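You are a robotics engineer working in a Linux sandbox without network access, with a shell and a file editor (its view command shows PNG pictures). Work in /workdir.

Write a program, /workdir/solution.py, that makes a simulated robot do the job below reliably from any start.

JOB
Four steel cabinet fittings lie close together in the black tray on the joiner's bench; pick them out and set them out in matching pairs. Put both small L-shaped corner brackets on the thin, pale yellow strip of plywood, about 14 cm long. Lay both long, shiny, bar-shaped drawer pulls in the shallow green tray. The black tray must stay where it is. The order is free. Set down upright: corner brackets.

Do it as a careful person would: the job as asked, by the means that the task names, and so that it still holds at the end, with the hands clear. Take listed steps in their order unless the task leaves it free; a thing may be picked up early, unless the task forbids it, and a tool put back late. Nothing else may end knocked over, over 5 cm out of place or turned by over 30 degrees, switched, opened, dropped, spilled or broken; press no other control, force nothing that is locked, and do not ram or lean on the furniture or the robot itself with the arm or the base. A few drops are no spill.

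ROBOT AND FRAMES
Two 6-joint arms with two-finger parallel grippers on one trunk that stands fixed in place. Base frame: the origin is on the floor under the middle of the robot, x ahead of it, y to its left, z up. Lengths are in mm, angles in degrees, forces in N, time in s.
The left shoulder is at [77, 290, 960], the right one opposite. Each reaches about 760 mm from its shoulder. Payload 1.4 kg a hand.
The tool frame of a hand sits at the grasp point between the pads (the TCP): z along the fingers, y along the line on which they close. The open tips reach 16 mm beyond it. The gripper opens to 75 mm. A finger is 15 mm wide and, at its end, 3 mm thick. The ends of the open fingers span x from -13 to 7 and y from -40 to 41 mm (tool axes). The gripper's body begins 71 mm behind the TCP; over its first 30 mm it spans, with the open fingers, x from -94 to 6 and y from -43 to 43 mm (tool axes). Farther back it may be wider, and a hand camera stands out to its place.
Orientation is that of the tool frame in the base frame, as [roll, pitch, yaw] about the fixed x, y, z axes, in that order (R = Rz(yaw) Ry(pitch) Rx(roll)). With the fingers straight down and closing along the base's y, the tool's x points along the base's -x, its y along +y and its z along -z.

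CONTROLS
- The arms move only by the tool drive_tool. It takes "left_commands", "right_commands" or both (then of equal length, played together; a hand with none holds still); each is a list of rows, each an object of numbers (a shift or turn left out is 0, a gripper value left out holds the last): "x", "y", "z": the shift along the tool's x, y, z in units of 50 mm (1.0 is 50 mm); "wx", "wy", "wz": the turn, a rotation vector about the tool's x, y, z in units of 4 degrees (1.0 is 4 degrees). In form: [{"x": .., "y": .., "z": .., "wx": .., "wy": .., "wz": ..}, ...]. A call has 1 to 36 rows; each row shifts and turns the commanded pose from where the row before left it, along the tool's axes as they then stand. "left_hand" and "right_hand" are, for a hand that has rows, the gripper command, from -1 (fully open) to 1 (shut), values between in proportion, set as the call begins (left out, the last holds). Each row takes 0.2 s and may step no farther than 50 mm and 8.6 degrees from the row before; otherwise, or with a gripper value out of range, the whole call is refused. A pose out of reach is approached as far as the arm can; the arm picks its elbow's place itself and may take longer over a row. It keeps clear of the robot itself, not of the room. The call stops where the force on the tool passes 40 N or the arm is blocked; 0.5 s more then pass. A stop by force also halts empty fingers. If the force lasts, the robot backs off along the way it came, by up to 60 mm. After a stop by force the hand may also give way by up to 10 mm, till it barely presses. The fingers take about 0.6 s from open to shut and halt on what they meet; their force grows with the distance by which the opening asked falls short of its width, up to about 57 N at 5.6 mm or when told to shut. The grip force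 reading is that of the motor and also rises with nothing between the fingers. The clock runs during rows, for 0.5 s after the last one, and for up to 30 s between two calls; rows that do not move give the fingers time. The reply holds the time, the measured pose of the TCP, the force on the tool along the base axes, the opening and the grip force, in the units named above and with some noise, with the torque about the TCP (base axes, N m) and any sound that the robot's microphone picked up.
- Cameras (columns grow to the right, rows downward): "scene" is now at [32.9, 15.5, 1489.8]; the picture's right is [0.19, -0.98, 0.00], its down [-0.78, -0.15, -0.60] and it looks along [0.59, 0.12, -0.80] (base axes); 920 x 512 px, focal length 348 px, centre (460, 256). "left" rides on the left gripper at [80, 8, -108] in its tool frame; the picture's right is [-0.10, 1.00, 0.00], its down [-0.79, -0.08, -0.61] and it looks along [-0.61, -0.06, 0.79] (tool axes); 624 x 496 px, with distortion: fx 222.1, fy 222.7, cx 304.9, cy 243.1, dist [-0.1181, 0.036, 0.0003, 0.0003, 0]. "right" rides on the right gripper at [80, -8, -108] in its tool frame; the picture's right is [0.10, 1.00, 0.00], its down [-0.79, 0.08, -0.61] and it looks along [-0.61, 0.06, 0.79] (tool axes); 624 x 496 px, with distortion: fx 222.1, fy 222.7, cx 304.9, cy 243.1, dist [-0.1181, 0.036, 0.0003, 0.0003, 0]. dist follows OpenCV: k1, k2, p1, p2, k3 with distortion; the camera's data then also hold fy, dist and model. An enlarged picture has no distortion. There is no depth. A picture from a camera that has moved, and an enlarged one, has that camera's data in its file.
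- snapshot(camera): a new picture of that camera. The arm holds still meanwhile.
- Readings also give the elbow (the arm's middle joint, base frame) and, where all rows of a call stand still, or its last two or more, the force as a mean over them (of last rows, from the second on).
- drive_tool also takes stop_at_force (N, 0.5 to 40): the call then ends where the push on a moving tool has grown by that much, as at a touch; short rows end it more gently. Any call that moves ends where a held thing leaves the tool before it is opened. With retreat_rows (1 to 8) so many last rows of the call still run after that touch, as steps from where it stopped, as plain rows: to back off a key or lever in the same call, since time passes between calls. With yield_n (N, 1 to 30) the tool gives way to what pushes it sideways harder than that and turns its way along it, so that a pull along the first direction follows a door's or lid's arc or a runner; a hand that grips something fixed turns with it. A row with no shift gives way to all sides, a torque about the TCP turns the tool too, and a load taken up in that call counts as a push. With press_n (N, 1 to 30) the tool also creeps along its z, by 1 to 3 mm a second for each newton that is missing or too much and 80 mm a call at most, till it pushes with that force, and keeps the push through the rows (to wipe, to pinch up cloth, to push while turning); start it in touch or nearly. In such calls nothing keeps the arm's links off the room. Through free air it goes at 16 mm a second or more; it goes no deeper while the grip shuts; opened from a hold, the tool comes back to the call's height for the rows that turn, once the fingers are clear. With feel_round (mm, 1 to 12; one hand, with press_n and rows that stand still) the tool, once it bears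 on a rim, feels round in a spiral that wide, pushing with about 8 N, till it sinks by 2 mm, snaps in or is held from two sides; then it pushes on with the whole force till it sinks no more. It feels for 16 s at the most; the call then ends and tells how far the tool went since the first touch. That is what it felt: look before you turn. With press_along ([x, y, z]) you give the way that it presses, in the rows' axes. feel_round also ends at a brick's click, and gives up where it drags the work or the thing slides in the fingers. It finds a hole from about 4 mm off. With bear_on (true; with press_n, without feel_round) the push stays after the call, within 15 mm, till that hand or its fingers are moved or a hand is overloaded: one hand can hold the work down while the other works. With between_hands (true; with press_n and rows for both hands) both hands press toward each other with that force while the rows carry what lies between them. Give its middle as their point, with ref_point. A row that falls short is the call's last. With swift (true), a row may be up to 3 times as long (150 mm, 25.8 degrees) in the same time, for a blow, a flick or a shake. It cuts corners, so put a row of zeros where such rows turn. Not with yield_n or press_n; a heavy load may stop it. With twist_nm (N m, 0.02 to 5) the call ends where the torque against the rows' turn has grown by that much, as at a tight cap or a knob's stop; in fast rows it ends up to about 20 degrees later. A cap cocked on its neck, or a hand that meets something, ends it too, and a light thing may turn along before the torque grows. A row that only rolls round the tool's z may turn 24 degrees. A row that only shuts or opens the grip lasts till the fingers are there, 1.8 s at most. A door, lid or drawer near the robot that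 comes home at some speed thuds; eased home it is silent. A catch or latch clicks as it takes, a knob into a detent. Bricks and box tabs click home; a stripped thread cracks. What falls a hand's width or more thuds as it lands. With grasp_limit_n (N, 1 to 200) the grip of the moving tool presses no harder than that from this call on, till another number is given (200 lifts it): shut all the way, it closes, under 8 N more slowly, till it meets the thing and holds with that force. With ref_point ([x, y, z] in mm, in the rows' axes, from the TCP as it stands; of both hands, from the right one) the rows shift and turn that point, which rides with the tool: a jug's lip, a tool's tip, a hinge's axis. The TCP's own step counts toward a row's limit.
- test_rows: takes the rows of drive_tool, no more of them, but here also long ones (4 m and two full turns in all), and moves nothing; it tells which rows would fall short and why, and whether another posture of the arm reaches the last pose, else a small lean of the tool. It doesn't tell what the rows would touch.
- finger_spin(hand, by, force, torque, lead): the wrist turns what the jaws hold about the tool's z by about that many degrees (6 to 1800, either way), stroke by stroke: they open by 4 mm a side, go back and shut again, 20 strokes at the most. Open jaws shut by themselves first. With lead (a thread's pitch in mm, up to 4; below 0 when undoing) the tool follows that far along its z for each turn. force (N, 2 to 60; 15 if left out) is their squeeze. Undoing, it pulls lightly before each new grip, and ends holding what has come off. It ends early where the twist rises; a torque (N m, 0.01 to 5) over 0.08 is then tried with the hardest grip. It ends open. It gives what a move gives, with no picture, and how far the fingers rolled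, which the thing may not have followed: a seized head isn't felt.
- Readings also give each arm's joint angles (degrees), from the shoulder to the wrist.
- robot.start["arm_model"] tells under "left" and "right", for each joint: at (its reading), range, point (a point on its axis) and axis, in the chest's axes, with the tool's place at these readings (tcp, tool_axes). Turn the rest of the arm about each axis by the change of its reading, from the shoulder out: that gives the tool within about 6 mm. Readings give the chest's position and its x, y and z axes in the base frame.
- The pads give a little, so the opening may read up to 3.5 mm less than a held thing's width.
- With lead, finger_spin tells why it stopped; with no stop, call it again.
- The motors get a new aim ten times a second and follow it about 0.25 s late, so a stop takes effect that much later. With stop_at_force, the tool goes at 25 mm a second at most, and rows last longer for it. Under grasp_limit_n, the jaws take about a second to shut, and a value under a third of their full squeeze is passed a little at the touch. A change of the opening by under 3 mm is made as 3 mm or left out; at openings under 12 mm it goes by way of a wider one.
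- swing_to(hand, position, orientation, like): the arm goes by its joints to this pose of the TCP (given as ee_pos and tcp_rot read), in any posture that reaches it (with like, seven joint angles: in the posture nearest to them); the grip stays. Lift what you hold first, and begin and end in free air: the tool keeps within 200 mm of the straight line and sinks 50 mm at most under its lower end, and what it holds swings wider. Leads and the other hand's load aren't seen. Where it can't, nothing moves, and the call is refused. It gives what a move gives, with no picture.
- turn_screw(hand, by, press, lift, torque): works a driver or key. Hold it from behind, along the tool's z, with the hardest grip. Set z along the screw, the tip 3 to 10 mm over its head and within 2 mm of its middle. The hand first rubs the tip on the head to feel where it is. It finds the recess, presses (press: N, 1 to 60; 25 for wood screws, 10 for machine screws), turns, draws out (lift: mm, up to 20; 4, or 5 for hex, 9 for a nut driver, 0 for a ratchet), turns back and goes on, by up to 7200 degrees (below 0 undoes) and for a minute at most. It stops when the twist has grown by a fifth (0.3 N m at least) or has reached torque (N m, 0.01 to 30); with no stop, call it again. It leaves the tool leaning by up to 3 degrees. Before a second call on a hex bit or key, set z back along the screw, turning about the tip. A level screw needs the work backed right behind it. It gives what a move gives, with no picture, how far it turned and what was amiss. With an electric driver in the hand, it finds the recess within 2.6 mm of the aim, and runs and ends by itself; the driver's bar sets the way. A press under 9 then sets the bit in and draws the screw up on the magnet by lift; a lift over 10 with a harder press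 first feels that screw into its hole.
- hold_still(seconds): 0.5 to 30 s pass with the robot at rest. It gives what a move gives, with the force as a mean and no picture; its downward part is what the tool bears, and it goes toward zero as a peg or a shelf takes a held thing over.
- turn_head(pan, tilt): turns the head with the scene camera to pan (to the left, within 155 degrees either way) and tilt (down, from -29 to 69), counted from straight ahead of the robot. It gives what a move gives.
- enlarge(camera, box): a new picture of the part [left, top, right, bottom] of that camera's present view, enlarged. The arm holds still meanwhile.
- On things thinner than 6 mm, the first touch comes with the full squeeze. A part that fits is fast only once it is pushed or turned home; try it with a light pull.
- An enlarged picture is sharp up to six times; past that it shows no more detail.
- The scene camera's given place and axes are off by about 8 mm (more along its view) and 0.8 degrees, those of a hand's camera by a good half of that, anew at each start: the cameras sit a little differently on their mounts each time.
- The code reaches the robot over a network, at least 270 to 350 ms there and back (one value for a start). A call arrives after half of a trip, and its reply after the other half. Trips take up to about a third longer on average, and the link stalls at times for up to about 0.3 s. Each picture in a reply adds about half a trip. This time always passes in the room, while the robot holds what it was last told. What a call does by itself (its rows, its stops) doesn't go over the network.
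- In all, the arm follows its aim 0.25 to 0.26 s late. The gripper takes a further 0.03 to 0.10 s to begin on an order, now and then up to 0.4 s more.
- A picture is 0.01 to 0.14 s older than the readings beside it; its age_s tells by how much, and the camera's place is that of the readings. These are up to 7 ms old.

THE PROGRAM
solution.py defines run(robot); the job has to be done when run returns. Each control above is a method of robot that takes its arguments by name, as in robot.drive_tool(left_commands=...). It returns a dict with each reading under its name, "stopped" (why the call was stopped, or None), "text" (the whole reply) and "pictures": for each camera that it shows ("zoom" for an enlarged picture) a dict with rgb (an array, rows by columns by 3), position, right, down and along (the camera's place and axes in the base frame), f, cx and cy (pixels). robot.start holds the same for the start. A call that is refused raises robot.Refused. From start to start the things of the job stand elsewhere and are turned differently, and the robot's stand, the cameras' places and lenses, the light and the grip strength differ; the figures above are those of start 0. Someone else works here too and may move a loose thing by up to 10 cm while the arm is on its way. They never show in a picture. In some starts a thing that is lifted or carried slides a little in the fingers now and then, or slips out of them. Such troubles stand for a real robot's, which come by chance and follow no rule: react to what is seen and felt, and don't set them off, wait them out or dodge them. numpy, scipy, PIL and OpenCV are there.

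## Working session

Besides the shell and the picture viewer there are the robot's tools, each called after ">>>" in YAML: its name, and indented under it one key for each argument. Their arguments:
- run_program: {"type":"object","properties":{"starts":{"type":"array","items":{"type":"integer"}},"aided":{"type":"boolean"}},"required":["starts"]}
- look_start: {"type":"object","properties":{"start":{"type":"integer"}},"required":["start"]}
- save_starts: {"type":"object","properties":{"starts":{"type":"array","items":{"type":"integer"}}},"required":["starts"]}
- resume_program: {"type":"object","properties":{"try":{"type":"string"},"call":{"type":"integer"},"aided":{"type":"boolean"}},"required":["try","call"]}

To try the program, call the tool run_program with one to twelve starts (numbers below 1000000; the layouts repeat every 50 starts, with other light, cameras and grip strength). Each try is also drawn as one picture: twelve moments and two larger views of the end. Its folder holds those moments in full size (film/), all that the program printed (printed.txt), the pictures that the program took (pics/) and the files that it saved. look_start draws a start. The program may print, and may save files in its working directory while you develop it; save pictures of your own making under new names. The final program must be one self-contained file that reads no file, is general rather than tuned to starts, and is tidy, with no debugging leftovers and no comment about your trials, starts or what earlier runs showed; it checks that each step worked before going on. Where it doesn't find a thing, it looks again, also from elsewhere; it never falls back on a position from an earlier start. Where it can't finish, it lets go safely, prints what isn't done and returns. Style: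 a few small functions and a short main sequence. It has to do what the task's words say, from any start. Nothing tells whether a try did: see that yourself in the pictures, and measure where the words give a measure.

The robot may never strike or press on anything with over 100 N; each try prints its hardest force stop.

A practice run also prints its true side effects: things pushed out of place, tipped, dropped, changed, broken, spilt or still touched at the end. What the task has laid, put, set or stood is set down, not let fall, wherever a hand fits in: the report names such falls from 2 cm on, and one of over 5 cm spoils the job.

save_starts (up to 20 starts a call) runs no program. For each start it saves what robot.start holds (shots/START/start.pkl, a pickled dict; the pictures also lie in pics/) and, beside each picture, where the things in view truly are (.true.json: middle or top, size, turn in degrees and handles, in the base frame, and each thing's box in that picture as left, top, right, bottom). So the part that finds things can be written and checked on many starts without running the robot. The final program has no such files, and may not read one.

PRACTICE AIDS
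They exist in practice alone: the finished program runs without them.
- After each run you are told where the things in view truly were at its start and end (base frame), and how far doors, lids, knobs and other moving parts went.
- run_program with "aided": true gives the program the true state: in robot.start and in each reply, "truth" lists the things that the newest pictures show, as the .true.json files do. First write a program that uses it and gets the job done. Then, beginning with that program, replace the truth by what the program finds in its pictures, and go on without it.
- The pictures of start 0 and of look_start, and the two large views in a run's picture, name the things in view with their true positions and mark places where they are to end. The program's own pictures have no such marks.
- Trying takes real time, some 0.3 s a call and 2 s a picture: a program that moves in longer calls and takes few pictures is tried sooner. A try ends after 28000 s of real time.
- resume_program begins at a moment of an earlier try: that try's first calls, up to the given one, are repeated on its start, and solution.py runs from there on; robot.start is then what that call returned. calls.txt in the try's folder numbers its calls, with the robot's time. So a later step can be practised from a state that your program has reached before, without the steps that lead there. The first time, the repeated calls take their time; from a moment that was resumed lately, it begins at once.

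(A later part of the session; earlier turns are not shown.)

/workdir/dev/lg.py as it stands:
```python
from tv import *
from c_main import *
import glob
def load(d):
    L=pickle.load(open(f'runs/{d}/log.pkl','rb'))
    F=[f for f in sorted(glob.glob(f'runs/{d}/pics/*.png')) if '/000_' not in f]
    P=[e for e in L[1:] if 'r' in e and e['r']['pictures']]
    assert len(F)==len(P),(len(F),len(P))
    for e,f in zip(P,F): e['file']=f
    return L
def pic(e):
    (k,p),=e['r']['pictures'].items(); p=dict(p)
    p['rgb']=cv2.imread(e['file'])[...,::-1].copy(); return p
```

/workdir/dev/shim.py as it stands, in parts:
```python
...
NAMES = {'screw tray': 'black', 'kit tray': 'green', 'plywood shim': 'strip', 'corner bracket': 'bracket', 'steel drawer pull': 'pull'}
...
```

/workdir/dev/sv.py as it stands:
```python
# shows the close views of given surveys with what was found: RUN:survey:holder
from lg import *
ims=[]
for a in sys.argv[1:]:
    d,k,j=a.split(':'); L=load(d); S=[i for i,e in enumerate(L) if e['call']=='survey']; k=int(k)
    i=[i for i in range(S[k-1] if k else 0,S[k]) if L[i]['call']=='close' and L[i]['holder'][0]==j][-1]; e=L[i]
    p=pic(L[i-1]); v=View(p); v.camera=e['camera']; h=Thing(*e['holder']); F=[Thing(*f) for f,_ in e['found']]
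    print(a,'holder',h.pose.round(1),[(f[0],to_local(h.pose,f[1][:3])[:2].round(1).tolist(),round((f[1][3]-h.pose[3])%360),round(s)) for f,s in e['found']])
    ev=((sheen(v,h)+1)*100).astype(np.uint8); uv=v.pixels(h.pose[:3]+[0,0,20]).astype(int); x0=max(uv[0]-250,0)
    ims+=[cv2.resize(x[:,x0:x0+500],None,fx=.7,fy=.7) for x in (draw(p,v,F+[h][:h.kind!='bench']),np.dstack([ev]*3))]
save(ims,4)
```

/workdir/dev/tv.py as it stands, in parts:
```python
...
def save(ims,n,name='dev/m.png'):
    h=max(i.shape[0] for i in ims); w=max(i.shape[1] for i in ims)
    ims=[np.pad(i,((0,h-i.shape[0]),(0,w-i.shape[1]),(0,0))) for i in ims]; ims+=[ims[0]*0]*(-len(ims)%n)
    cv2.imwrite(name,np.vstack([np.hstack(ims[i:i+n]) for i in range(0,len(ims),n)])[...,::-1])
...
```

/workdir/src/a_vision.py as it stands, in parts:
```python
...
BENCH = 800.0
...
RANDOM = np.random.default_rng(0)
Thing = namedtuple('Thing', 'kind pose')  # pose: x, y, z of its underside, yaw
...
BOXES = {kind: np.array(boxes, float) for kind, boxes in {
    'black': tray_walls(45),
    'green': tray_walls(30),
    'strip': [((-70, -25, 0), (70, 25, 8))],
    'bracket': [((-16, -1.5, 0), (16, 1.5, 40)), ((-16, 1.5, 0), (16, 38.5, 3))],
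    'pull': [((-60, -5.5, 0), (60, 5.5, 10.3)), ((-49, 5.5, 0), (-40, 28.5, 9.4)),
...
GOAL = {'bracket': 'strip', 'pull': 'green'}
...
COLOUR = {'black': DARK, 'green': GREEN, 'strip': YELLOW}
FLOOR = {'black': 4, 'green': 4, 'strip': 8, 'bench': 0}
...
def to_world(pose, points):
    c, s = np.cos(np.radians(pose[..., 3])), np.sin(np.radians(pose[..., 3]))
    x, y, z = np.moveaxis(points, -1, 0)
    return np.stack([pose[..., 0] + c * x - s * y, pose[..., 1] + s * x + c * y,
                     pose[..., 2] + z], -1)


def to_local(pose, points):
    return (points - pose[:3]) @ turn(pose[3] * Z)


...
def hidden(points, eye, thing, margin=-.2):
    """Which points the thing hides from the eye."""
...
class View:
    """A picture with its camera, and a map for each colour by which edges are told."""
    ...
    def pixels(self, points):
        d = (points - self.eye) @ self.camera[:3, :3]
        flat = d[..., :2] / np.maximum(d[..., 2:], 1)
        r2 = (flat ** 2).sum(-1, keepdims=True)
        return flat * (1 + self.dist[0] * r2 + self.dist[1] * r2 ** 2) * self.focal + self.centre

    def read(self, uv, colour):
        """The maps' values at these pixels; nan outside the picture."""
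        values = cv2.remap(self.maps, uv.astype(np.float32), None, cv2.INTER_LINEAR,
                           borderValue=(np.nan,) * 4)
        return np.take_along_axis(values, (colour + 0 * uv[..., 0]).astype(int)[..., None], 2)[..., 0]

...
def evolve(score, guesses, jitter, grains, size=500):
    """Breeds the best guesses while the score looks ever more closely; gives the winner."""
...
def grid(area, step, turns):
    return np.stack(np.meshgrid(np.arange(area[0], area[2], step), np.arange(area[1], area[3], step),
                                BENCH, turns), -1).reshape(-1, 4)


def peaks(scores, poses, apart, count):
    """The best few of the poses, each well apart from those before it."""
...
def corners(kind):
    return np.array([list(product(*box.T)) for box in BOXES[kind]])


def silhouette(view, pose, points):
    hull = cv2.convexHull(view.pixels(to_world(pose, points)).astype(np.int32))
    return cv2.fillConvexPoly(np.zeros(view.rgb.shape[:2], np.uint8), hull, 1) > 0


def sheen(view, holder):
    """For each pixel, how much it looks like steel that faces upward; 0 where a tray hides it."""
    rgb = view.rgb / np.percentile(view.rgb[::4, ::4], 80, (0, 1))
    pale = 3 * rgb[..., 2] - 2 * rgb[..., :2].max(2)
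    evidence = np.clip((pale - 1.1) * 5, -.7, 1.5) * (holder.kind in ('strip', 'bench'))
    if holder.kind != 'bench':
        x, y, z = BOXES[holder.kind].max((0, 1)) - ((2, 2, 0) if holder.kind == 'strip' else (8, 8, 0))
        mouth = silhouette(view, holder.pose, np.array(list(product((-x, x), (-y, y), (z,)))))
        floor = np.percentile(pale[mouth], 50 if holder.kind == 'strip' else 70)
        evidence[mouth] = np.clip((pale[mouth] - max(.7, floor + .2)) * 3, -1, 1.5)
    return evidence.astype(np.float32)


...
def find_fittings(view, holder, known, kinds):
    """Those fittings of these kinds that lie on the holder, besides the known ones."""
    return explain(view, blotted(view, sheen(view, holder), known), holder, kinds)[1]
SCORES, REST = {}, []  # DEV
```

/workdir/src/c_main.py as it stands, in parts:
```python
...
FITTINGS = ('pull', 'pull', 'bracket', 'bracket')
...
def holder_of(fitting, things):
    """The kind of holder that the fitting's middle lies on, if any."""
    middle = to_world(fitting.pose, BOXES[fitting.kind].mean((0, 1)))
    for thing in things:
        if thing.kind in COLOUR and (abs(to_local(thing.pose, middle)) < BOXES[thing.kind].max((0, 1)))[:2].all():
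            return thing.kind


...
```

View /workdir/dev/m.png

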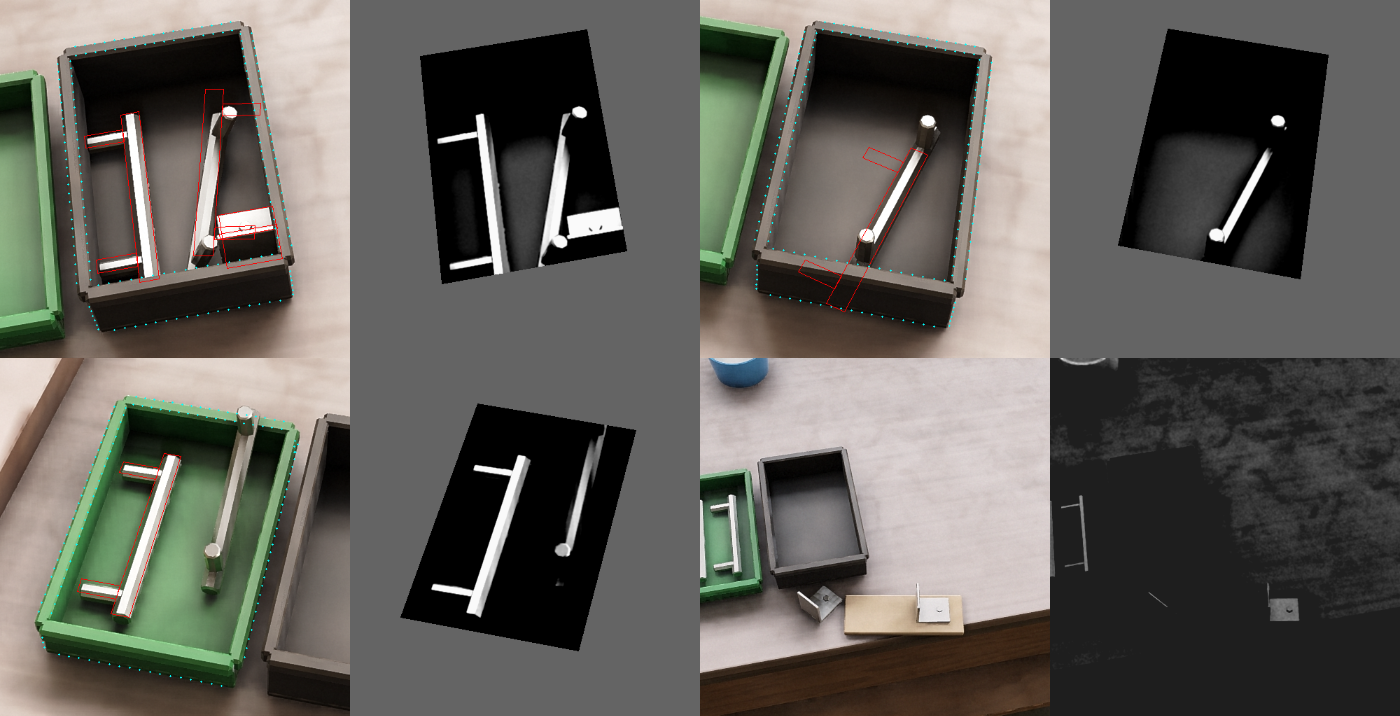

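```bash
cd /workdir && cat > dev/ev.py <<'E'
# events of a run with the true fittings: RUN [last call]
from lg import *
TT=lambda r:' '.join(NAMES[t['name']][:3]+'%d,%d,%d/%d/%d'%(*t['centre'],t['yaw'],t['tilt']) for t in sorted(r.get('truth',[]),key=lambda t:t['name']) if NAMES.get(t['name']) in GOAL and 'centre' in t and t['name'].split()[-1].startswith(K))
L=load(sys.argv[1]); last=None; K=sys.argv[2] if len(sys.argv)>2 else ''
for e in L:
    if 'r' in e and e['r'].get('truth'): last=e
    if len(sys.argv)>3 and last['n']>int(sys.argv[3]): break
    if e['call']=='note' and e['tag'] not in('down','lifted'): print(last['n'],e['tag'],last['r'].get(e['side']+'_grip_width'),TT(last['r']))
    if e['call']=='survey': print(last['n'],'SURVEY',[(k[:6],p.round(0).astype(int).tolist()) for k,p in e['things'][3:] if (k=='pull' or 'post' in k)==(K=='p') or not K])
E
python3 dev/ev.py 014_start165470 p
```

```text
20 SURVEY [('pull', [479, 74, 804, 0]), ('pull', [485, 108, 804, 0])]
32 shut 9.9 pul480,91,809/0/2 pul485,125,809/0/1
47 SURVEY [('pull', [491, 195, 804, -3]), ('pull', [480, 77, 804, 0])]
60 shut 9.9 pul480,91,809/0/2 pul493,210,809/-3/2
73 placed 9.9 pul480,91,809/0/2 pul493,243,811/-1/1
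74 opened 22.0 pul480,91,809/0/2 pul493,243,809/-1/2
86 SURVEY [('pull', [492, 230, 804, 1]), ('pull', [479, 81, 804, 0])]
97 shut 1.9 pul480,91,809/0/2 pul493,243,809/-1/2
114 placed 1.9 pul480,91,809/0/2 pul493,243,809/-1/2
115 opened 13.9 pul480,91,809/0/2 pul493,243,809/-1/2
127 SURVEY [('pull', [493, 229, 804, 1]), ('pull', [479, 80, 804, 0])]
140 shut 9.9 pul480,92,809/0/2 pul493,243,809/-1/2
152 SURVEY [('pull', [495, 224, 804, 1]), ('pull', [481, 82, 804, 3])]
163 shut 2.2 pul478,97,809/3/2 pul493,243,809/-1/2
179 placed 2.2 pul478,97,809/3/2 pul493,243,809/-1/2
180 opened 13.9 pul478,97,809/3/2 pul493,243,809/-1/2
192 SURVEY [('pull', [495, 224, 804, 1]), ('pull', [480, 82, 804, 3])]
205 shut 9.9 pul479,96,809/2/1 pul493,243,809/-1/2
219 placed 9.9 pul492,198,810/-1/1 pul493,243,809/-1/2
220 opened 22.0 pul491,198,809/-1/2 pul493,243,809/-1/2
232 SURVEY [('pull', [492, 182, 804, -1]), ('pull', [494, 224, 804, 1])]
```

```bash
cd /workdir && for r in 014_start681499 014_start814651 014_start489240; do echo $r; python3 dev/ev.py $r p 215 | grep -v SURVEY | awk '$3>5 || $3=="None"' | grep -v "opened 1[34]"; done; python3 dev/tr.py 014_start165470 60 74 tt | sed 's/bra[^ ]* //g; s/str[^ ]* //; s/bla[^ ]* //; s/{.*}//' | cut -c1-200 | grep -v look
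```

```text
014_start681499
33 shut 10.1 pul530,39,809/0/2 pul535,73,809/0/1
106 shut 10.1 pul532,42,809/-1/2 pul531,142,809/0/2
120 placed 10.1 pul543,194,810/0/1 pul531,142,809/0/2
121 opened 22.0 pul543,195,809/0/2 pul531,142,809/0/2
014_start814651
34 shut 9.9 pul530,-10,809/0/2 pul535,24,809/0/1
48 placed 9.9 pul541,148,811/0/0 pul535,24,809/0/2
49 opened 22.1 pul541,148,809/0/2 pul535,24,809/0/2
160 shut 9.9 pul541,148,809/0/2 pul536,24,809/0/2
189 shut 9.9 pul539,151,809/1/2 pul536,104,809/11/178
202 placed 9.9 pul539,151,809/1/2 pul543,95,809/1/178
203 opened 22.1 pul539,151,809/1/2 pul543,95,809/1/178
014_start489240
73 shut 9.9 pul530,90,809/0/1 pul535,124,809/0/1
88 placed 9.9 pul588,251,812/-7/0 pul535,125,809/0/1
89 opened 22.1 pul588,252,809/-7/2 pul535,125,809/0/1
113 shut 9.9 pul588,252,809/-7/2 pul535,125,809/0/1
60 l 121.0 5 cmd [0. 0. 0.] at [489.0, 198.7, 823.2] F [2.8, -1.0, 1.7] w 9.9    gre491,216,815/0/0 pul480,91,809/0/2 pul493,210,809/-3/2
    shut [ 0.3 -0.1  0.3]
61 l 122.2 2 cmd [ 3.9 -0.9  8.9] at [489.1, 198.6, 824.0] F [3.4, -1.6, -2.1] w 9.9    gre491,216,815/0/0 pul480,91,809/0/2 pul493,210,809/-3/2
62 l 123.4 2 cmd [-0.   0.1  7.9] at [486.0, 199.4, 828.1] F [-2.6, 1.0, -1.7] w 9.9    gre491,216,815/0/0 pul480,91,809/0/2 pul490,211,814/-3/2
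63 l 125.1 4 cmd [ 2.7 -0.6 18.3] at [489.6, 198.4, 846.7] F [0.1, -0.4, -2.7] w 9.9    gre491,216,815/0/0 pul480,91,809/0/2 pul494,210,832/-3/2
64 l 126.9 5 cmd [-0.3  0.3 34.5] at [488.7, 199.0, 881.3] F [-0.2, -0.3, -2.1] w 9.9    gre491,216,815/0/0 pul480,91,809/0/2 pul493,210,867/-3/2
    lifted [-0.   0.2 58.4]
65 l 128.4 3 cmd [-2.3 37.1  5.1] at [490.7, 235.9, 890.4] F [6.8, -2.6, -0.5] w 9.9    gre491,216,815/0/0 pul480,91,809/0/2 pul494,247,876/-1/2
66 /083_left.png gre491,216,815/0/0 pul480,91,809/0/2 pul494,247,876/-1/2
67 l 133.1 2 cmd [-1.9 -3.1 -8.7] at [488.9, 234.0, 886.8] F [2.8, 0.3, 0.8] w 9.9    gre491,216,815/0/0 pul480,91,809/0/2 pul493,247,873/0/2
68 l 134.6 3 cmd [  0.1  -1.3 -22.1] at [489.5, 232.7, 868.8] F [0.0, 0.4, 0.9] w 9.9    gre491,216,815/0/0 pul480,91,809/0/2 pul494,246,855/-1/2
69 /087_left.png gre491,216,815/0/0 pul480,91,809/0/2 pul494,246,855/-1/2
70 l 139.5 3 cmd [ -1.8  -2.3 -15.5] at [487.9, 230.0, 853.9] F [0.5, 1.6, 1.6] w 9.9    gre491,216,815/0/0 pul480,91,809/0/2 pul492,243,841/-1/1
71 l 141.2 4 cmd [ -0.3   0.4 -16. ] at [487.3, 230.1, 834.9] F [4.8, -0.5, 0.2] w 9.9    gre491,216,815/0/0 pul480,91,809/0/2 pul491,243,821/-1/1
72 l 142.7 3 cmd [  0.5   0.2 -11.6] at [488.6, 230.1, 824.5] F [1.3, 0.0, 1.2] w 9.9    gre491,216,815/0/0 pul480,91,809/0/2 pul493,243,811/-1/1
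73 l 143.9 2 cmd [ 2.7 -0.4  5.8] at [488.7, 230.0, 824.7] F [1.8, -0.4, -0.5] w 9.9    gre491,216,815/0/0 pul480,91,809/0/2 pul493,243,811/-1/1
    placed [ 1.  -0.3  1.4]
74 l 146.0 5 cmd [0. 0. 0.] at [489.1, 230.2, 824.8] F [2.9, -1.1, -0.3] w 22.0    gre491,216,815/0/0 pul480,91,809/0/2 pul493,243,809/-1/2
    opened [ 1.4 -0.1  1.5]
```

```bash
cd /workdir && cat > dev/mkset.py <<'E'
# gathers the close views of all surveys with the true fittings (moved into the map's frame)
from lg import *
import os
S=[]
for d in sorted(glob.glob('runs/01[2-9]*')+glob.glob('runs/0[2-9]*')):
    d=os.path.basename(d)
    if not os.path.exists(f'runs/{d}/log.pkl'): continue
    L=load(d); views=[]; k=0; seen=[]
    if 'truth' not in L[0]['r']: continue
    for i,e in enumerate(L):
        if e['call']=='turn_head': views=[]; T=None
        if e['call']=='enlarge' and e['kw']['camera']=='scene' and not views and T is None: T=e['r']['truth']
        if e['call']=='close' and e['holder'][0]!='bench':
            (_,p),=L[i-1]['r']['pictures'].items(); views.append(dict(file=L[i-1]['file'],pic=p,camera=e['camera'],holder=e['holder'][:2]))
        if e['call']=='survey':
            H={NAMES[t['name']]:np.array(t['centre']) for t in T if NAMES.get(t['name']) in COLOUR and 'centre' in t}
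            off=np.mean([v['holder'][1][:2]-H[v['holder'][0]][:2] for v in views if v['holder'][0] in H and v['holder'][0]!='strip'],0)
            tr=[(NAMES[t['name']],np.array(t['centre'])+[*off,0],t['yaw'],t['tilt']) for t in T if NAMES.get(t['name']) in GOAL and 'centre' in t]
            key=sorted((t['centre'],t['tilt']) for t in T if NAMES.get(t['name']) in GOAL and 'centre' in t)
            if seen.count(key)<3: S.append(dict(name=f'{d[:3]}_{d[9:]}:{k}',views=views,truth=tr))
            seen.append(key); k+=1
pickle.dump(S,open('dev/set.pkl','wb')); print(len(S))
E
python3 dev/mkset.py
cat > dev/bench.py <<'E'
from lg import *
import a_vision as A
from multiprocessing import Pool
S=pickle.load(open('dev/set.pkl','rb'))
def picture(v): p=dict(v['pic']); p['rgb']=cv2.imread(v['file'])[...,::-1].copy(); return p
def view_of(v): w=View(picture(v)); w.camera=v['camera']; return w
def middle(f): c=BOXES[f.kind]; return to_world(f.pose,(c.min((0,1))+c.max((0,1)))/2)
def judge(s,F):
    """found vs true"""
    T=list(s['truth']); out=[]
    for f in F:
        c=[t for t in T if t[0]==f.kind.split()[-1]]
        t=min(c,key=lambda t:np.linalg.norm(t[1]-middle(f))) if c else None
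        e=np.linalg.norm(t[1]-middle(f)) if t else 99
        if e<25: T=[u for u in T if u is not t]
        out.append((f,e,t))
    return out,T
def work(s):
    wanted=list(FITTINGS); F=[]; where=[]; A.REST.clear()
    for v in s['views']:
        for f in A.find_fittings(view_of(v),Thing(*v['holder']),F,wanted): wanted.remove(f.kind); F.append(f); where.append(v['holder'][0])
    out,T=judge(s,F)
    return s['name'],[(f.kind,w,A.SCORES[id(f)][0],e,t and t[3],f.pose) for (f,e,t),w in zip(out,where)],T,list(A.REST)
if __name__=='__main__':
    R=Pool(2).map(work,[s for s in S if eval(sys.argv[1] if len(sys.argv)>1 else '1',dict(n=s['name'],k=int(s['name'].split(':')[1])))],4)
    pickle.dump(R,open('dev/res.pkl','wb')); good={}
    for n,F,T,rest in R:
        for k,w,a,e,t,_ in F:
            if e<6: good.setdefault((k,w),[]).append(a)
        bad=['%s/%s a%.0f e%.0f t%s'%(k[:3],w,a,e,t) for k,w,a,e,t,_ in F if e>=6]; miss=['MISS %s %s t%d'%(t[0][:3],t[1].round().astype(int).tolist(),t[3]) for t in T]
        if bad or miss: print(n,*bad,*miss)
    for k,a in good.items(): print(k,len(a),np.sort(a)[:8].round(),np.median(a).round())
E
python3 - <<'E'
p='/workdir/src/a_vision.py'; s=open(p).read()
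s=s.replace('''    pale = 3 * rgb[..., 2]''','''    rgb = np.where(view.rgb > 240, rgb.max(2, keepdims=True), rgb)  # a clipped colour may be brighter
    pale = 3 * rgb[..., 2]''')
open(p,'w').write(s)
E
time python3 dev/bench.py
```

```text
numpy/_core/fromnumeric.py:3860: RuntimeWarning: Mean of empty slice.
  return _methods._mean(a, axis=axis, dtype=dtype,
numpy/_core/_methods.py:144: RuntimeWarning: invalid value encountered in scalar divide
  ret = ret.dtype.type(ret / rcount)
Traceback (most recent call last):
  File "/workdir/dev/mkset.py", line 18, in <module>
    tr=[(NAMES[t['name']],np.array(t['centre'])+[*off,0],t['yaw'],t['tilt']) for t in T if NAMES.get(t['name']) in GOAL and 'centre' in t]
                                                ^^^^^^^^
TypeError: Value after * must be an iterable, not numpy.float64
Traceback (most recent call last):
  File "/workdir/dev/bench.py", line 4, in <module>
    S=pickle.load(open('dev/set.pkl','rb'))
                  ~~~~^^^^^^^^^^^^^^^^^^^^
FileNotFoundError: [Errno 2] No such file or directory: 'dev/set.pkl'

real	0m0.418s
user	0m0.603s
sys	0m0.012s
```

```bash
cd /workdir && python3 - <<'E'
s=open('dev/mkset.py').read()
s=s.replace("            off=np.mean(","            if not views or not H: print('skip',d,k,len(views),len(T)); k+=1; continue\n            off=np.mean(")
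s=s.replace(" and v['holder'][0]!='strip'],0)","],0)")
open('dev/mkset.py','w').write(s)
E
python3 dev/mkset.py 2>&1 | tail -8; time python3 dev/bench.py
```

```text
202
Still running in the background as job /tmp/bash_jobs.1000/6b05c2603da3 (pid 6201).
```

```bash
cat /tmp/bash_jobs.1000/6b05c2603da3/stdout | cut -c1-170
```

```text
202
012_155536:0 MISS bra [547, -52, 824] t0
012_155536:4 MISS pul [639, 38, 813] t141
012_155536:5 MISS pul [646, 36, 813] t141
012_155536:6 MISS pul [640, 37, 813] t141
012_264109:4 MISS pul [537, 74, 805] t178
012_264109:5 MISS pul [542, 69, 805] t178
012_264109:6 MISS pul [538, 72, 805] t178
012_348820:2 pul/black a1156 e11 t2 MISS pul [480, 115, 820] t178
012_348820:3 pul/black a1161 e11 t2 MISS pul [479, 116, 820] t178
012_348820:4 pul/black a1164 e12 t2 MISS pul [486, 112, 820] t178
012_348820:5 pul/black a1171 e10 t2 MISS pul [481, 113, 820] t178
012_570031:4 bra/strip a423 e20 t90
012_570031:5 bra/strip a338 e21 t90
012_570031:6 bra/strip a331 e22 t90
012_617702:3 MISS bra [543, -60, 820] t0
012_902743:4 MISS bra [555, -87, 820] t0
013_778820:1 MISS bra [523, -46, 820] t90
013_778820:2 MISS bra [523, -46, 820] t90
013_778820:3 MISS bra [523, -43, 820] t90
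013_778820:4 MISS bra [522, -43, 820] t90
013_778820:5 MISS bra [521, -41, 820] t90
013_778820:6 MISS bra [521, -44, 820] t90
013_778820:7 MISS bra [522, -45, 820] t90
014_119705:2 MISS bra [510, -141, 820] t0
014_262150:2 MISS bra [578, -63, 816] t90
014_262150:3 MISS bra [576, -65, 816] t90
014_262150:4 MISS bra [577, -66, 816] t90
014_262150:5 MISS bra [577, -67, 816] t90
014_262150:6 MISS bra [581, -66, 816] t90
014_31414:4 MISS bra [587, -98, 820] t0
014_489240:3 MISS pul [559, 155, 805] t178
014_489240:4 MISS pul [558, 155, 805] t178
014_489240:5 MISS pul [560, 160, 805] t178
014_489240:6 MISS pul [559, 155, 805] t178
014_55372:2 pul/black a494 e22 t113
014_55372:3 pul/black a478 e27 t112 MISS pul [483, 9, 820] t112
014_55372:4 pul/black a430 e27 t90 MISS bra [451, -57, 820] t90 MISS pul [490, 13, 821] t90
014_55372:5 bra/strip a389 e26 t90 pul/black a416 e33 t90 MISS bra [516, -125, 828] t90 MISS pul [490, 14, 821] t90
014_55372:6 bra/strip a333 e26 t90 MISS bra [516, -126, 828] t90 MISS pul [528, 127, 834] t90
014_55372:7 bra/strip a414 e27 t90 MISS bra [514, -124, 828] t90 MISS pul [526, 129, 834] t90
014_55372:8 bra/strip a296 e27 t90 MISS bra [511, -125, 828] t90 MISS pul [523, 128, 834] t90
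014_556787:3 MISS bra [390, -12, 820] t0
014_556787:4 MISS bra [389, -11, 820] t0
014_556787:5 MISS bra [389, -8, 820] t0
014_556787:6 MISS bra [387, -6, 820] t0
014_814651:0 MISS bra [499, -41, 824] t0
014_814651:1 MISS bra [502, -42, 824] t0
014_882168:4 MISS bra [572, -61, 820] t90
014_882168:5 MISS bra [641, -81, 820] t90
014_882168:6 MISS bra [639, -81, 820] t90
014_882168:7 MISS bra [638, -80, 820] t90
014_945662:3 MISS bra [526, -70, 806] t144
014_945662:4 MISS bra [524, -69, 806] t144
014_945662:5 MISS bra [532, -66, 806] t144
014_945662:6 MISS bra [528, -66, 806] t144
014_990181:1 bra/strip a268 e46 t0 MISS bra [524, -42, 828] t0
014_990181:2 MISS bra [530, -40, 828] t0
014_990181:3 bra/strip a258 e32 t0 MISS bra [525, -42, 828] t0
014_990181:6 bra/strip a194 e34 t0 MISS bra [526, -41, 828] t0
014_990181:7 bra/strip a196 e37 t0 MISS bra [524, -42, 828] t0
014_990181:8 MISS bra [530, -40, 828] t0
('pull', 'black') 186 [709. 771. 776. 793. 793. 798. 803. 816.] 1141.0
('bracket', 'black') 160 [156. 159. 161. 164. 172. 176. 181. 215.] 485.0
('pull', 'green') 193 [1110. 1133. 1134. 1147. 1158. 1168. 1169. 1172.] 1227.0
('bracket', 'strip') 199 [379. 412. 417. 447. 556. 571. 581. 596.] 1308.0
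```

```bash
cd /workdir && python3 dev/sv.py 014_start990181:1:strip 014_start990181:0:black 014_start55372:6:strip 014_start945662:3:strip
```

```text
014_start990181:1:strip holder [496.7 -81.2 800.   62.2] []
014_start990181:0:black holder [597.   83.1 800.   -0.1] [('bracket', [-60.7, -33.0], 270, 199)]
014_start55372:6:strip holder [ 480.  -126.7  800.    -6.3] [('bracket', [-51.2, 3.2], 269, 826), ('bracket', [-9.2, 6.0], 268, 406)]
014_start945662:3:strip holder [ 510.9 -120.5  800.   -84.4] [('bracket', [13.2, -1.2], 271, 1537)]
```

View /workdir/dev/m.png

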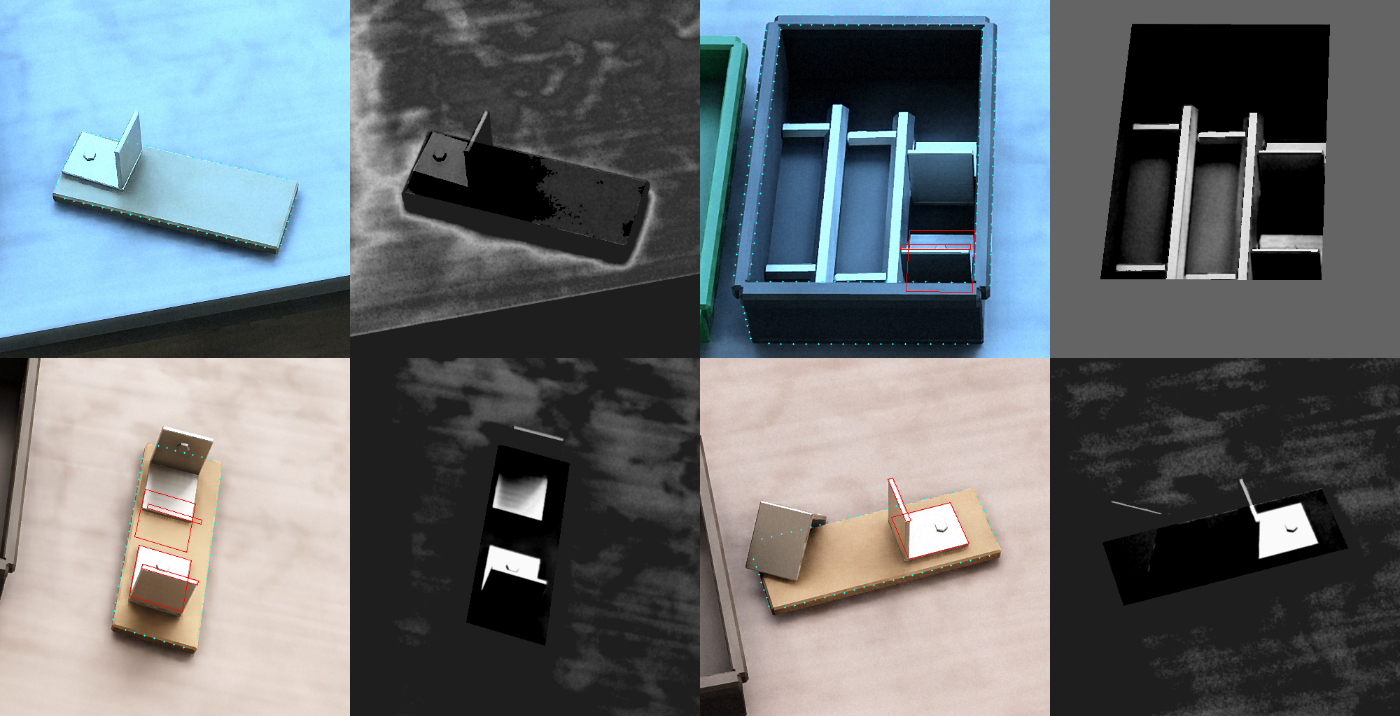

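```bash
cd /workdir && cat > dev/edg.py <<'E'
from bench import *
from itertools import combinations
import os
P=dict(lo=18,hi=32,base=.5,sheen=0,wall=1); P.update(eval('dict(%s)'%os.environ.get('P','')))
BOXES.update({k:np.array(b,float) for k,b in {
 'lying bracket': [((-20, -1.5, 0), (20, 1.5, 32)), ((17, 1.5, 0), (20, 38.5, 32))],
 'upturned pull': [((-60, -5.5, 0), (60, 5.5, 10.3)), ((-49, -4.5, 10.3), (-40, 4.5, 34)), ((40, -4.5, 10.3), (49, 4.5, 34))],
 'standing pull': [((-60, -5.5, 23.7), (60, 5.5, 34)), ((-49, -4.5, 0), (-40, 4.5, 23.7)), ((40, -4.5, 0), (49, 4.5, 23.7))]}.items()})
def contours(kind, eye):
    for box in BOXES[kind]:
        if 'pull' in kind:
            middle, half = box.mean(0), (box[1] - box[0]) / 2
            along = half * (half == half.max())
            across = np.cross(along, middle - eye)
            across *= half.min() / np.linalg.norm(across)
            ring = middle + [along + across, along - across, -along - across, -along + across]
            yield from zip(ring, np.roll(ring, 1, 0))
        else:
            yield from ((a, b) for a, b in combinations(np.array(list(product(*box.T))), 2) if (a != b).sum() == 1 and abs(a - b).max() > 9)
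def cpoints(thing, eye, others, spacing):
    near=to_local(thing.pose,eye); rows=[]
    for a,b in contours(thing.kind,near):
        L=np.linalg.norm(b-a); n=int(L/spacing)+1; c=np.cross(b-a,a-near); c/=np.linalg.norm(c)
        rows+=[[*(a+(b-a)*(i+.5)/n),*c,L/n] for i in range(n)]
    rows=np.array(rows)
    for o in others+([thing] if 'bracket' in thing.kind else []):
        rows=rows[~hidden(to_world(thing.pose,rows[:,:3]),eye,o)]
    return rows
def edge_maps(view, known):
    v=np.log(view.rgb+25); du,dv=(cv2.Sobel(v,-1,*d)*125 for d in((1,0),(0,1)))
    k=(du**2+dv**2).argmax(2)[...,None]; du,dv=(np.take_along_axis(d,k,2)[...,0] for d in(du,dv))
    edge=cv2.Canny(du.astype(np.int16),dv.astype(np.int16),P['lo'],P['hi'],L2gradient=True)>0
    for t in known:
        for box in corners(t.kind):
            if t.kind=='strip': continue
            if t.kind in COLOUR:
                if not P['wall']: continue
                box=box.copy(); box[:,2]=np.maximum(box[:,2],box[:,2].max()-2)
            edge[silhouette(view,t.pose,box+1*np.sign(box-box.mean(0)))]=0
    way=np.arctan2(dv,du)*12/np.pi
    return np.array([cv2.distanceTransform((~(edge&(abs((way-k+6)%12-6)<1))).astype(np.uint8),cv2.DIST_L2,5) for k in range(12)]),edge
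def floor_at(thing,holders): return BENCH+FLOOR[holder_of(thing,holders) or 'bench']
def cands(view,D,kind,holder,holders,known,area,count=8):
    def scorer(pose,spacing):
        rows=cpoints(Thing(kind,pose),view.eye,holders+known if spacing<10 else [],spacing)
        if not len(rows): return lambda poses,grain: np.zeros(len(poses))
        a,b=(view.pixels(to_world(pose,rows[:,:3]+d*rows[:,3:6])) for d in(0,1)); n=b-a
        layer=np.round(np.arctan2(n[:,1],n[:,0])*12/np.pi).astype(int)%12; scale=np.hypot(*n.T)
        def score(poses,grain):
            uv=view.pixels(to_world(poses[:,None],rows[:,:3])).round().astype(int)
            d=D[layer,uv[...,1].clip(0,D.shape[1]-1),uv[...,0].clip(0,D.shape[2]-1)]
            return (1/(1+(d/scale/grain)**2)-P['base'])@rows[:,6]
        score.total=rows[:,6].sum()
        return score
    def polished(pose):
        pose=pose.copy(); pose[2]=floor_at(Thing(kind,pose),holders)
        for scatter,grains in((3,(3,2,2)),(1,(1.5,1,1))):
            pose=evolve(scorer(pose,4),pose+RANDOM.normal(size=(200,4))*scatter*(1,1,0,1.5),np.array([.3,.3,0,.3]),grains,200)
        s=scorer(pose,2); return s(pose[None],1.2)[0],Thing(kind,pose),getattr(s,'total',0)
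    poses,scores=[],[]
    for yaw in range(0,360,10):
        g=grid(np.r_[holder.pose[:2]-area,holder.pose[:2]+area],4,yaw)+[0,0,4,0]
        poses.append(g); scores.append(scorer(g.mean(0),12)(g,3))
    return list(map(polished,peaks(np.hstack(scores),np.vstack(poses),10,count)))
def work(s):
    # each true fitting in turn is left out of the known ones and searched for
    holders=[Thing(*v['holder']) for v in s['views']]; V=[view_of(v) for v in s['views']]; out=[]
    n,F,T,rest=RES[s['name']]; known=[Thing(f[0],f[5]) for f in F if f[3]<6]
    strays=[t for t in s['truth'] if not any(k.kind==t[0] and np.linalg.norm(middle(k)-t[1])<6 for k in known)]
    for sort in {t[0] for t in strays}:
        C=[]
        for v,h in zip(V,holders):
            D,edge=edge_maps(v,holders+known)
            for kind in BOXES:
                if kind.endswith(sort): C+=[(*c,v,h.kind) for c in cands(v,D,kind,h,holders,known,np.array([125,135]))]
        C.sort(key=lambda c:-c[0]); t=[t for t in strays if t[0]==sort][0]
        err=lambda c:np.linalg.norm(middle(c[1])-t[1]); b=C[0]; w=next(c for c in C if err(c)>12)
        r=min(C,key=lambda c:(err(c)>7,-c[0]))
        txt='%s t%d best %s/%s %.0f of %.0f e%.0f | right %.0f | wrong %s %.0f of %.0f e%.0f'%(n,t[3],b[1].kind,b[4],b[0],b[2],err(b),r[0] if err(r)<=7 else -999,w[1].kind,w[0],w[2],err(w))
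        v=b[3]; im=v.rgb.astype(np.uint8).copy(); im[edge_maps(v,holders+known)[1]]=(0,0,255)
        for u in v.pixels(to_world(b[1].pose,cpoints(b[1],v.eye,holders+known,2)[:,:3])): cv2.circle(im,tuple(u.round().astype(int).tolist()),1,(255,0,0),-1)
        u=v.pixels(middle(b[1])).astype(int); x,y=np.clip(u-150,0,[620,212]); out.append((txt,im[y:y+300,x:x+300]))
    return out
RES={r[0]:r for r in pickle.load(open('dev/res.pkl','rb'))}
if __name__=='__main__':
    names=sys.argv[1].split(); t0=time.time()
    R=sum(Pool(2).map(work,[s for s in S if s['name'][4:] in names],1),[])
    print('\n'.join(r[0] for r in R),time.time()-t0); save([cv2.resize(r[1],None,fx=.8,fy=.8) for r in R],6)
E
cat > dev/names.txt <<'E'
155536:0 155536:4 264109:4 348820:2 570031:4 617702:3 902743:4 778820:1 119705:2 262150:2 31414:4 489240:3 55372:2 55372:4 55372:6 556787:3 814651:0 882168:4 882168:5 945662:3 990181:1 990181:2
E
timeout 550 python3 dev/edg.py "$(cat dev/names.txt)"
```

```text
012_155536:0 t0 best lying bracket/black 158 of 448 e90 | right -999 | wrong lying bracket 158 of 448 e90
012_155536:4 t141 best standing pull/green 89 of 341 e74 | right -999 | wrong standing pull 89 of 341 e74
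012_264109:4 t178 best pull/green 99 of 361 e7 | right 99 | wrong upturned pull 85 of 337 e101
012_348820:2 t178 best pull/green 109 of 389 e13 | right -999 | wrong pull 109 of 389 e13
012_570031:4 t90 best bracket/strip 143 of 461 e192 | right -999 | wrong bracket 143 of 461 e192
012_617702:3 t0 best bracket/black 107 of 334 e1 | right 107 | wrong lying bracket 63 of 326 e111
012_902743:4 t0 best bracket/strip 118 of 332 e1 | right 118 | wrong lying bracket 79 of 397 e186
013_778820:1 t90 best bracket/strip 160 of 389 e0 | right 160 | wrong lying bracket 29 of 377 e188
014_119705:2 t0 best bracket/strip 109 of 340 e1 | right 109 | wrong lying bracket 41 of 307 e227
014_262150:2 t90 best lying bracket/strip 120 of 391 e1 | right 120 | wrong bracket 97 of 389 e258
014_31414:4 t0 best bracket/strip 142 of 450 e113 | right 117 | wrong bracket 142 of 450 e113
014_489240:3 t178 best pull/green 105 of 336 e1 | right 105 | wrong pull 68 of 315 e26
014_55372:2 t113 best pull/black 94 of 285 e185 | right 52 | wrong pull 94 of 285 e185
014_55372:4 t90 best pull/green 101 of 267 e115 | right 90 | wrong pull 101 of 267 e115
014_55372:4 t90 best bracket/black 146 of 372 e2 | right 146 | wrong bracket 68 of 320 e62
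014_55372:6 t90 best pull/green 101 of 271 e181 | right -999 | wrong pull 101 of 271 e181
014_55372:6 t90 best bracket/strip 129 of 393 e1 | right 129 | wrong lying bracket 85 of 353 e275
014_556787:3 t0 best bracket/strip 134 of 347 e1 | right 134 | wrong bracket 80 of 279 e207
014_814651:0 t0 best lying bracket/black 52 of 246 e106 | right -999 | wrong lying bracket 52 of 246 e106
014_882168:4 t90 best bracket/strip 157 of 389 e1 | right 157 | wrong lying bracket 56 of 238 e73
014_882168:5 t90 best bracket/black 152 of 389 e1 | right 152 | wrong lying bracket 138 of 459 e265
014_945662:3 t144 best bracket/strip 97 of 363 e172 | right -999 | wrong bracket 97 of 363 e172
014_990181:1 t0 best bracket/strip 154 of 527 e168 | right -999 | wrong bracket 154 of 527 e168
014_990181:2 t0 best lying bracket/green 186 of 464 e143 | right -999 | wrong lying bracket 186 of 464 e143 83.45631814002991
```

View /workdir/dev/m.png

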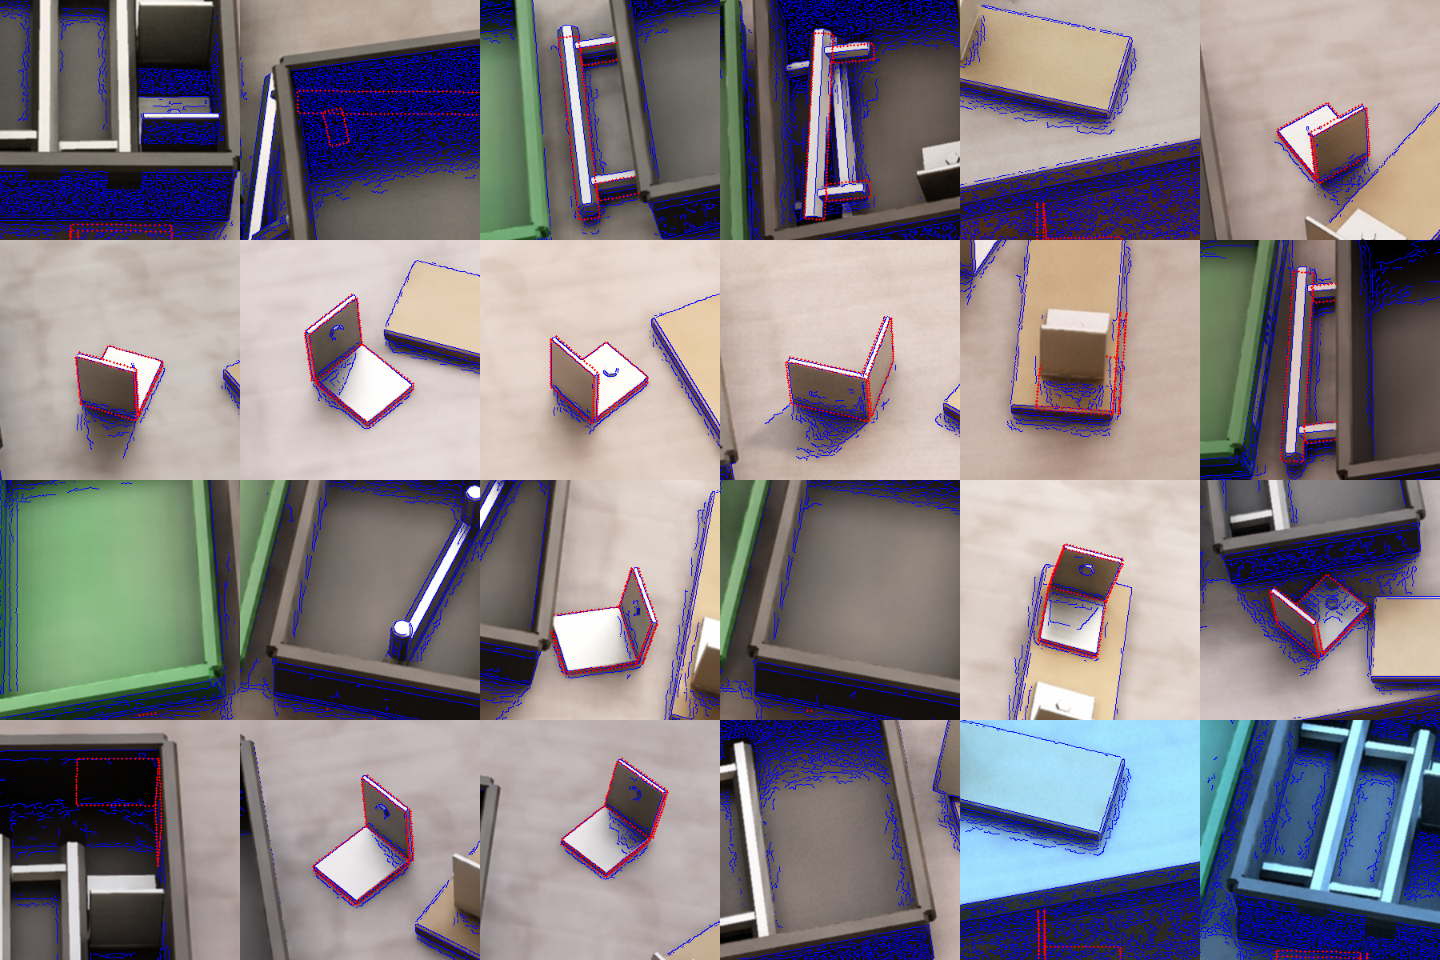

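```bash
cd /workdir && python3 - <<'E'
s=open('dev/edg.py').read()
s=s.replace("v=np.log(view.rgb+25); du,dv=(cv2.Sobel(v,-1,*d)*125 for d in((1,0),(0,1)))","v=view.rgb; du,dv=(cv2.Sobel(v,-1,*d) for d in((1,0),(0,1)))")
s=s.replace("lo=18,hi=32","lo=30,hi=60")
s=s.replace("    way=np.arctan2(dv,du)*12/np.pi\n","    way=np.arctan2(dv,du)*12/np.pi; edge[:8]=edge[-8:]=edge[:,:8]=edge[:,-8:]=0\n")
open('dev/edg.py','w').write(s)
E
timeout 550 python3 dev/edg.py "$(cat dev/names.txt)"
```

```text
012_155536:0 t0 best bracket/black 61 of 231 e3 | right 61 | wrong lying bracket 31 of 91 e127
012_155536:4 t141 best pull/black 44 of 247 e9 | right -999 | wrong standing pull 33 of 318 e22
012_264109:4 t178 best pull/strip 89 of 279 e276 | right 57 | wrong pull 89 of 279 e276
012_348820:2 t178 best pull/black 96 of 389 e13 | right 19 | wrong pull 96 of 389 e13
012_570031:4 t90 best bracket/strip 149 of 374 e1 | right 149 | wrong bracket 27 of 347 e38
012_617702:3 t0 best bracket/strip 112 of 334 e1 | right 112 | wrong bracket 54 of 263 e38
012_902743:4 t0 best bracket/strip 118 of 332 e1 | right 118 | wrong bracket 18 of 389 e37
013_778820:1 t90 best bracket/strip 160 of 389 e0 | right 160 | wrong bracket 19 of 376 e129
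014_119705:2 t0 best bracket/strip 101 of 340 e1 | right 101 | wrong bracket 6 of 224 e246
014_262150:2 t90 best lying bracket/strip 118 of 391 e1 | right 118 | wrong lying bracket 25 of 396 e37
014_31414:4 t0 best bracket/black 111 of 334 e1 | right 111 | wrong bracket 67 of 435 e113
014_489240:3 t178 best pull/green 58 of 332 e1 | right 58 | wrong pull 48 of 305 e35
014_55372:2 t113 best standing pull/black 41 of 290 e15 | right 7 | wrong standing pull 41 of 290 e15
014_55372:4 t90 best bracket/black 139 of 372 e2 | right 139 | wrong lying bracket 33 of 423 e85
014_55372:4 t90 best upturned pull/strip 72 of 346 e5 | right 72 | wrong standing pull 48 of 290 e16
014_55372:6 t90 best bracket/strip 138 of 393 e1 | right 138 | wrong bracket 64 of 284 e42
014_55372:6 t90 best standing pull/green 69 of 391 e16 | right -999 | wrong standing pull 69 of 391 e16
014_556787:3 t0 best bracket/strip 128 of 347 e1 | right 128 | wrong lying bracket 8 of 164 e183
014_814651:0 t0 best bracket/black 70 of 258 e2 | right 70 | wrong lying bracket 27 of 94 e132
014_882168:4 t90 best bracket/black 155 of 389 e1 | right 155 | wrong bracket 24 of 340 e36
014_882168:5 t90 best bracket/black 148 of 389 e1 | right 148 | wrong bracket 8 of 326 e35
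014_945662:3 t144 best lying bracket/black 10 of 144 e139 | right -999 | wrong lying bracket 10 of 144 e139
014_990181:1 t0 best bracket/black 139 of 347 e1 | right 139 | wrong bracket 29 of 127 e168
014_990181:2 t0 best bracket/strip 136 of 349 e1 | right 136 | wrong bracket 47 of 365 e103 84.21370601654053
```

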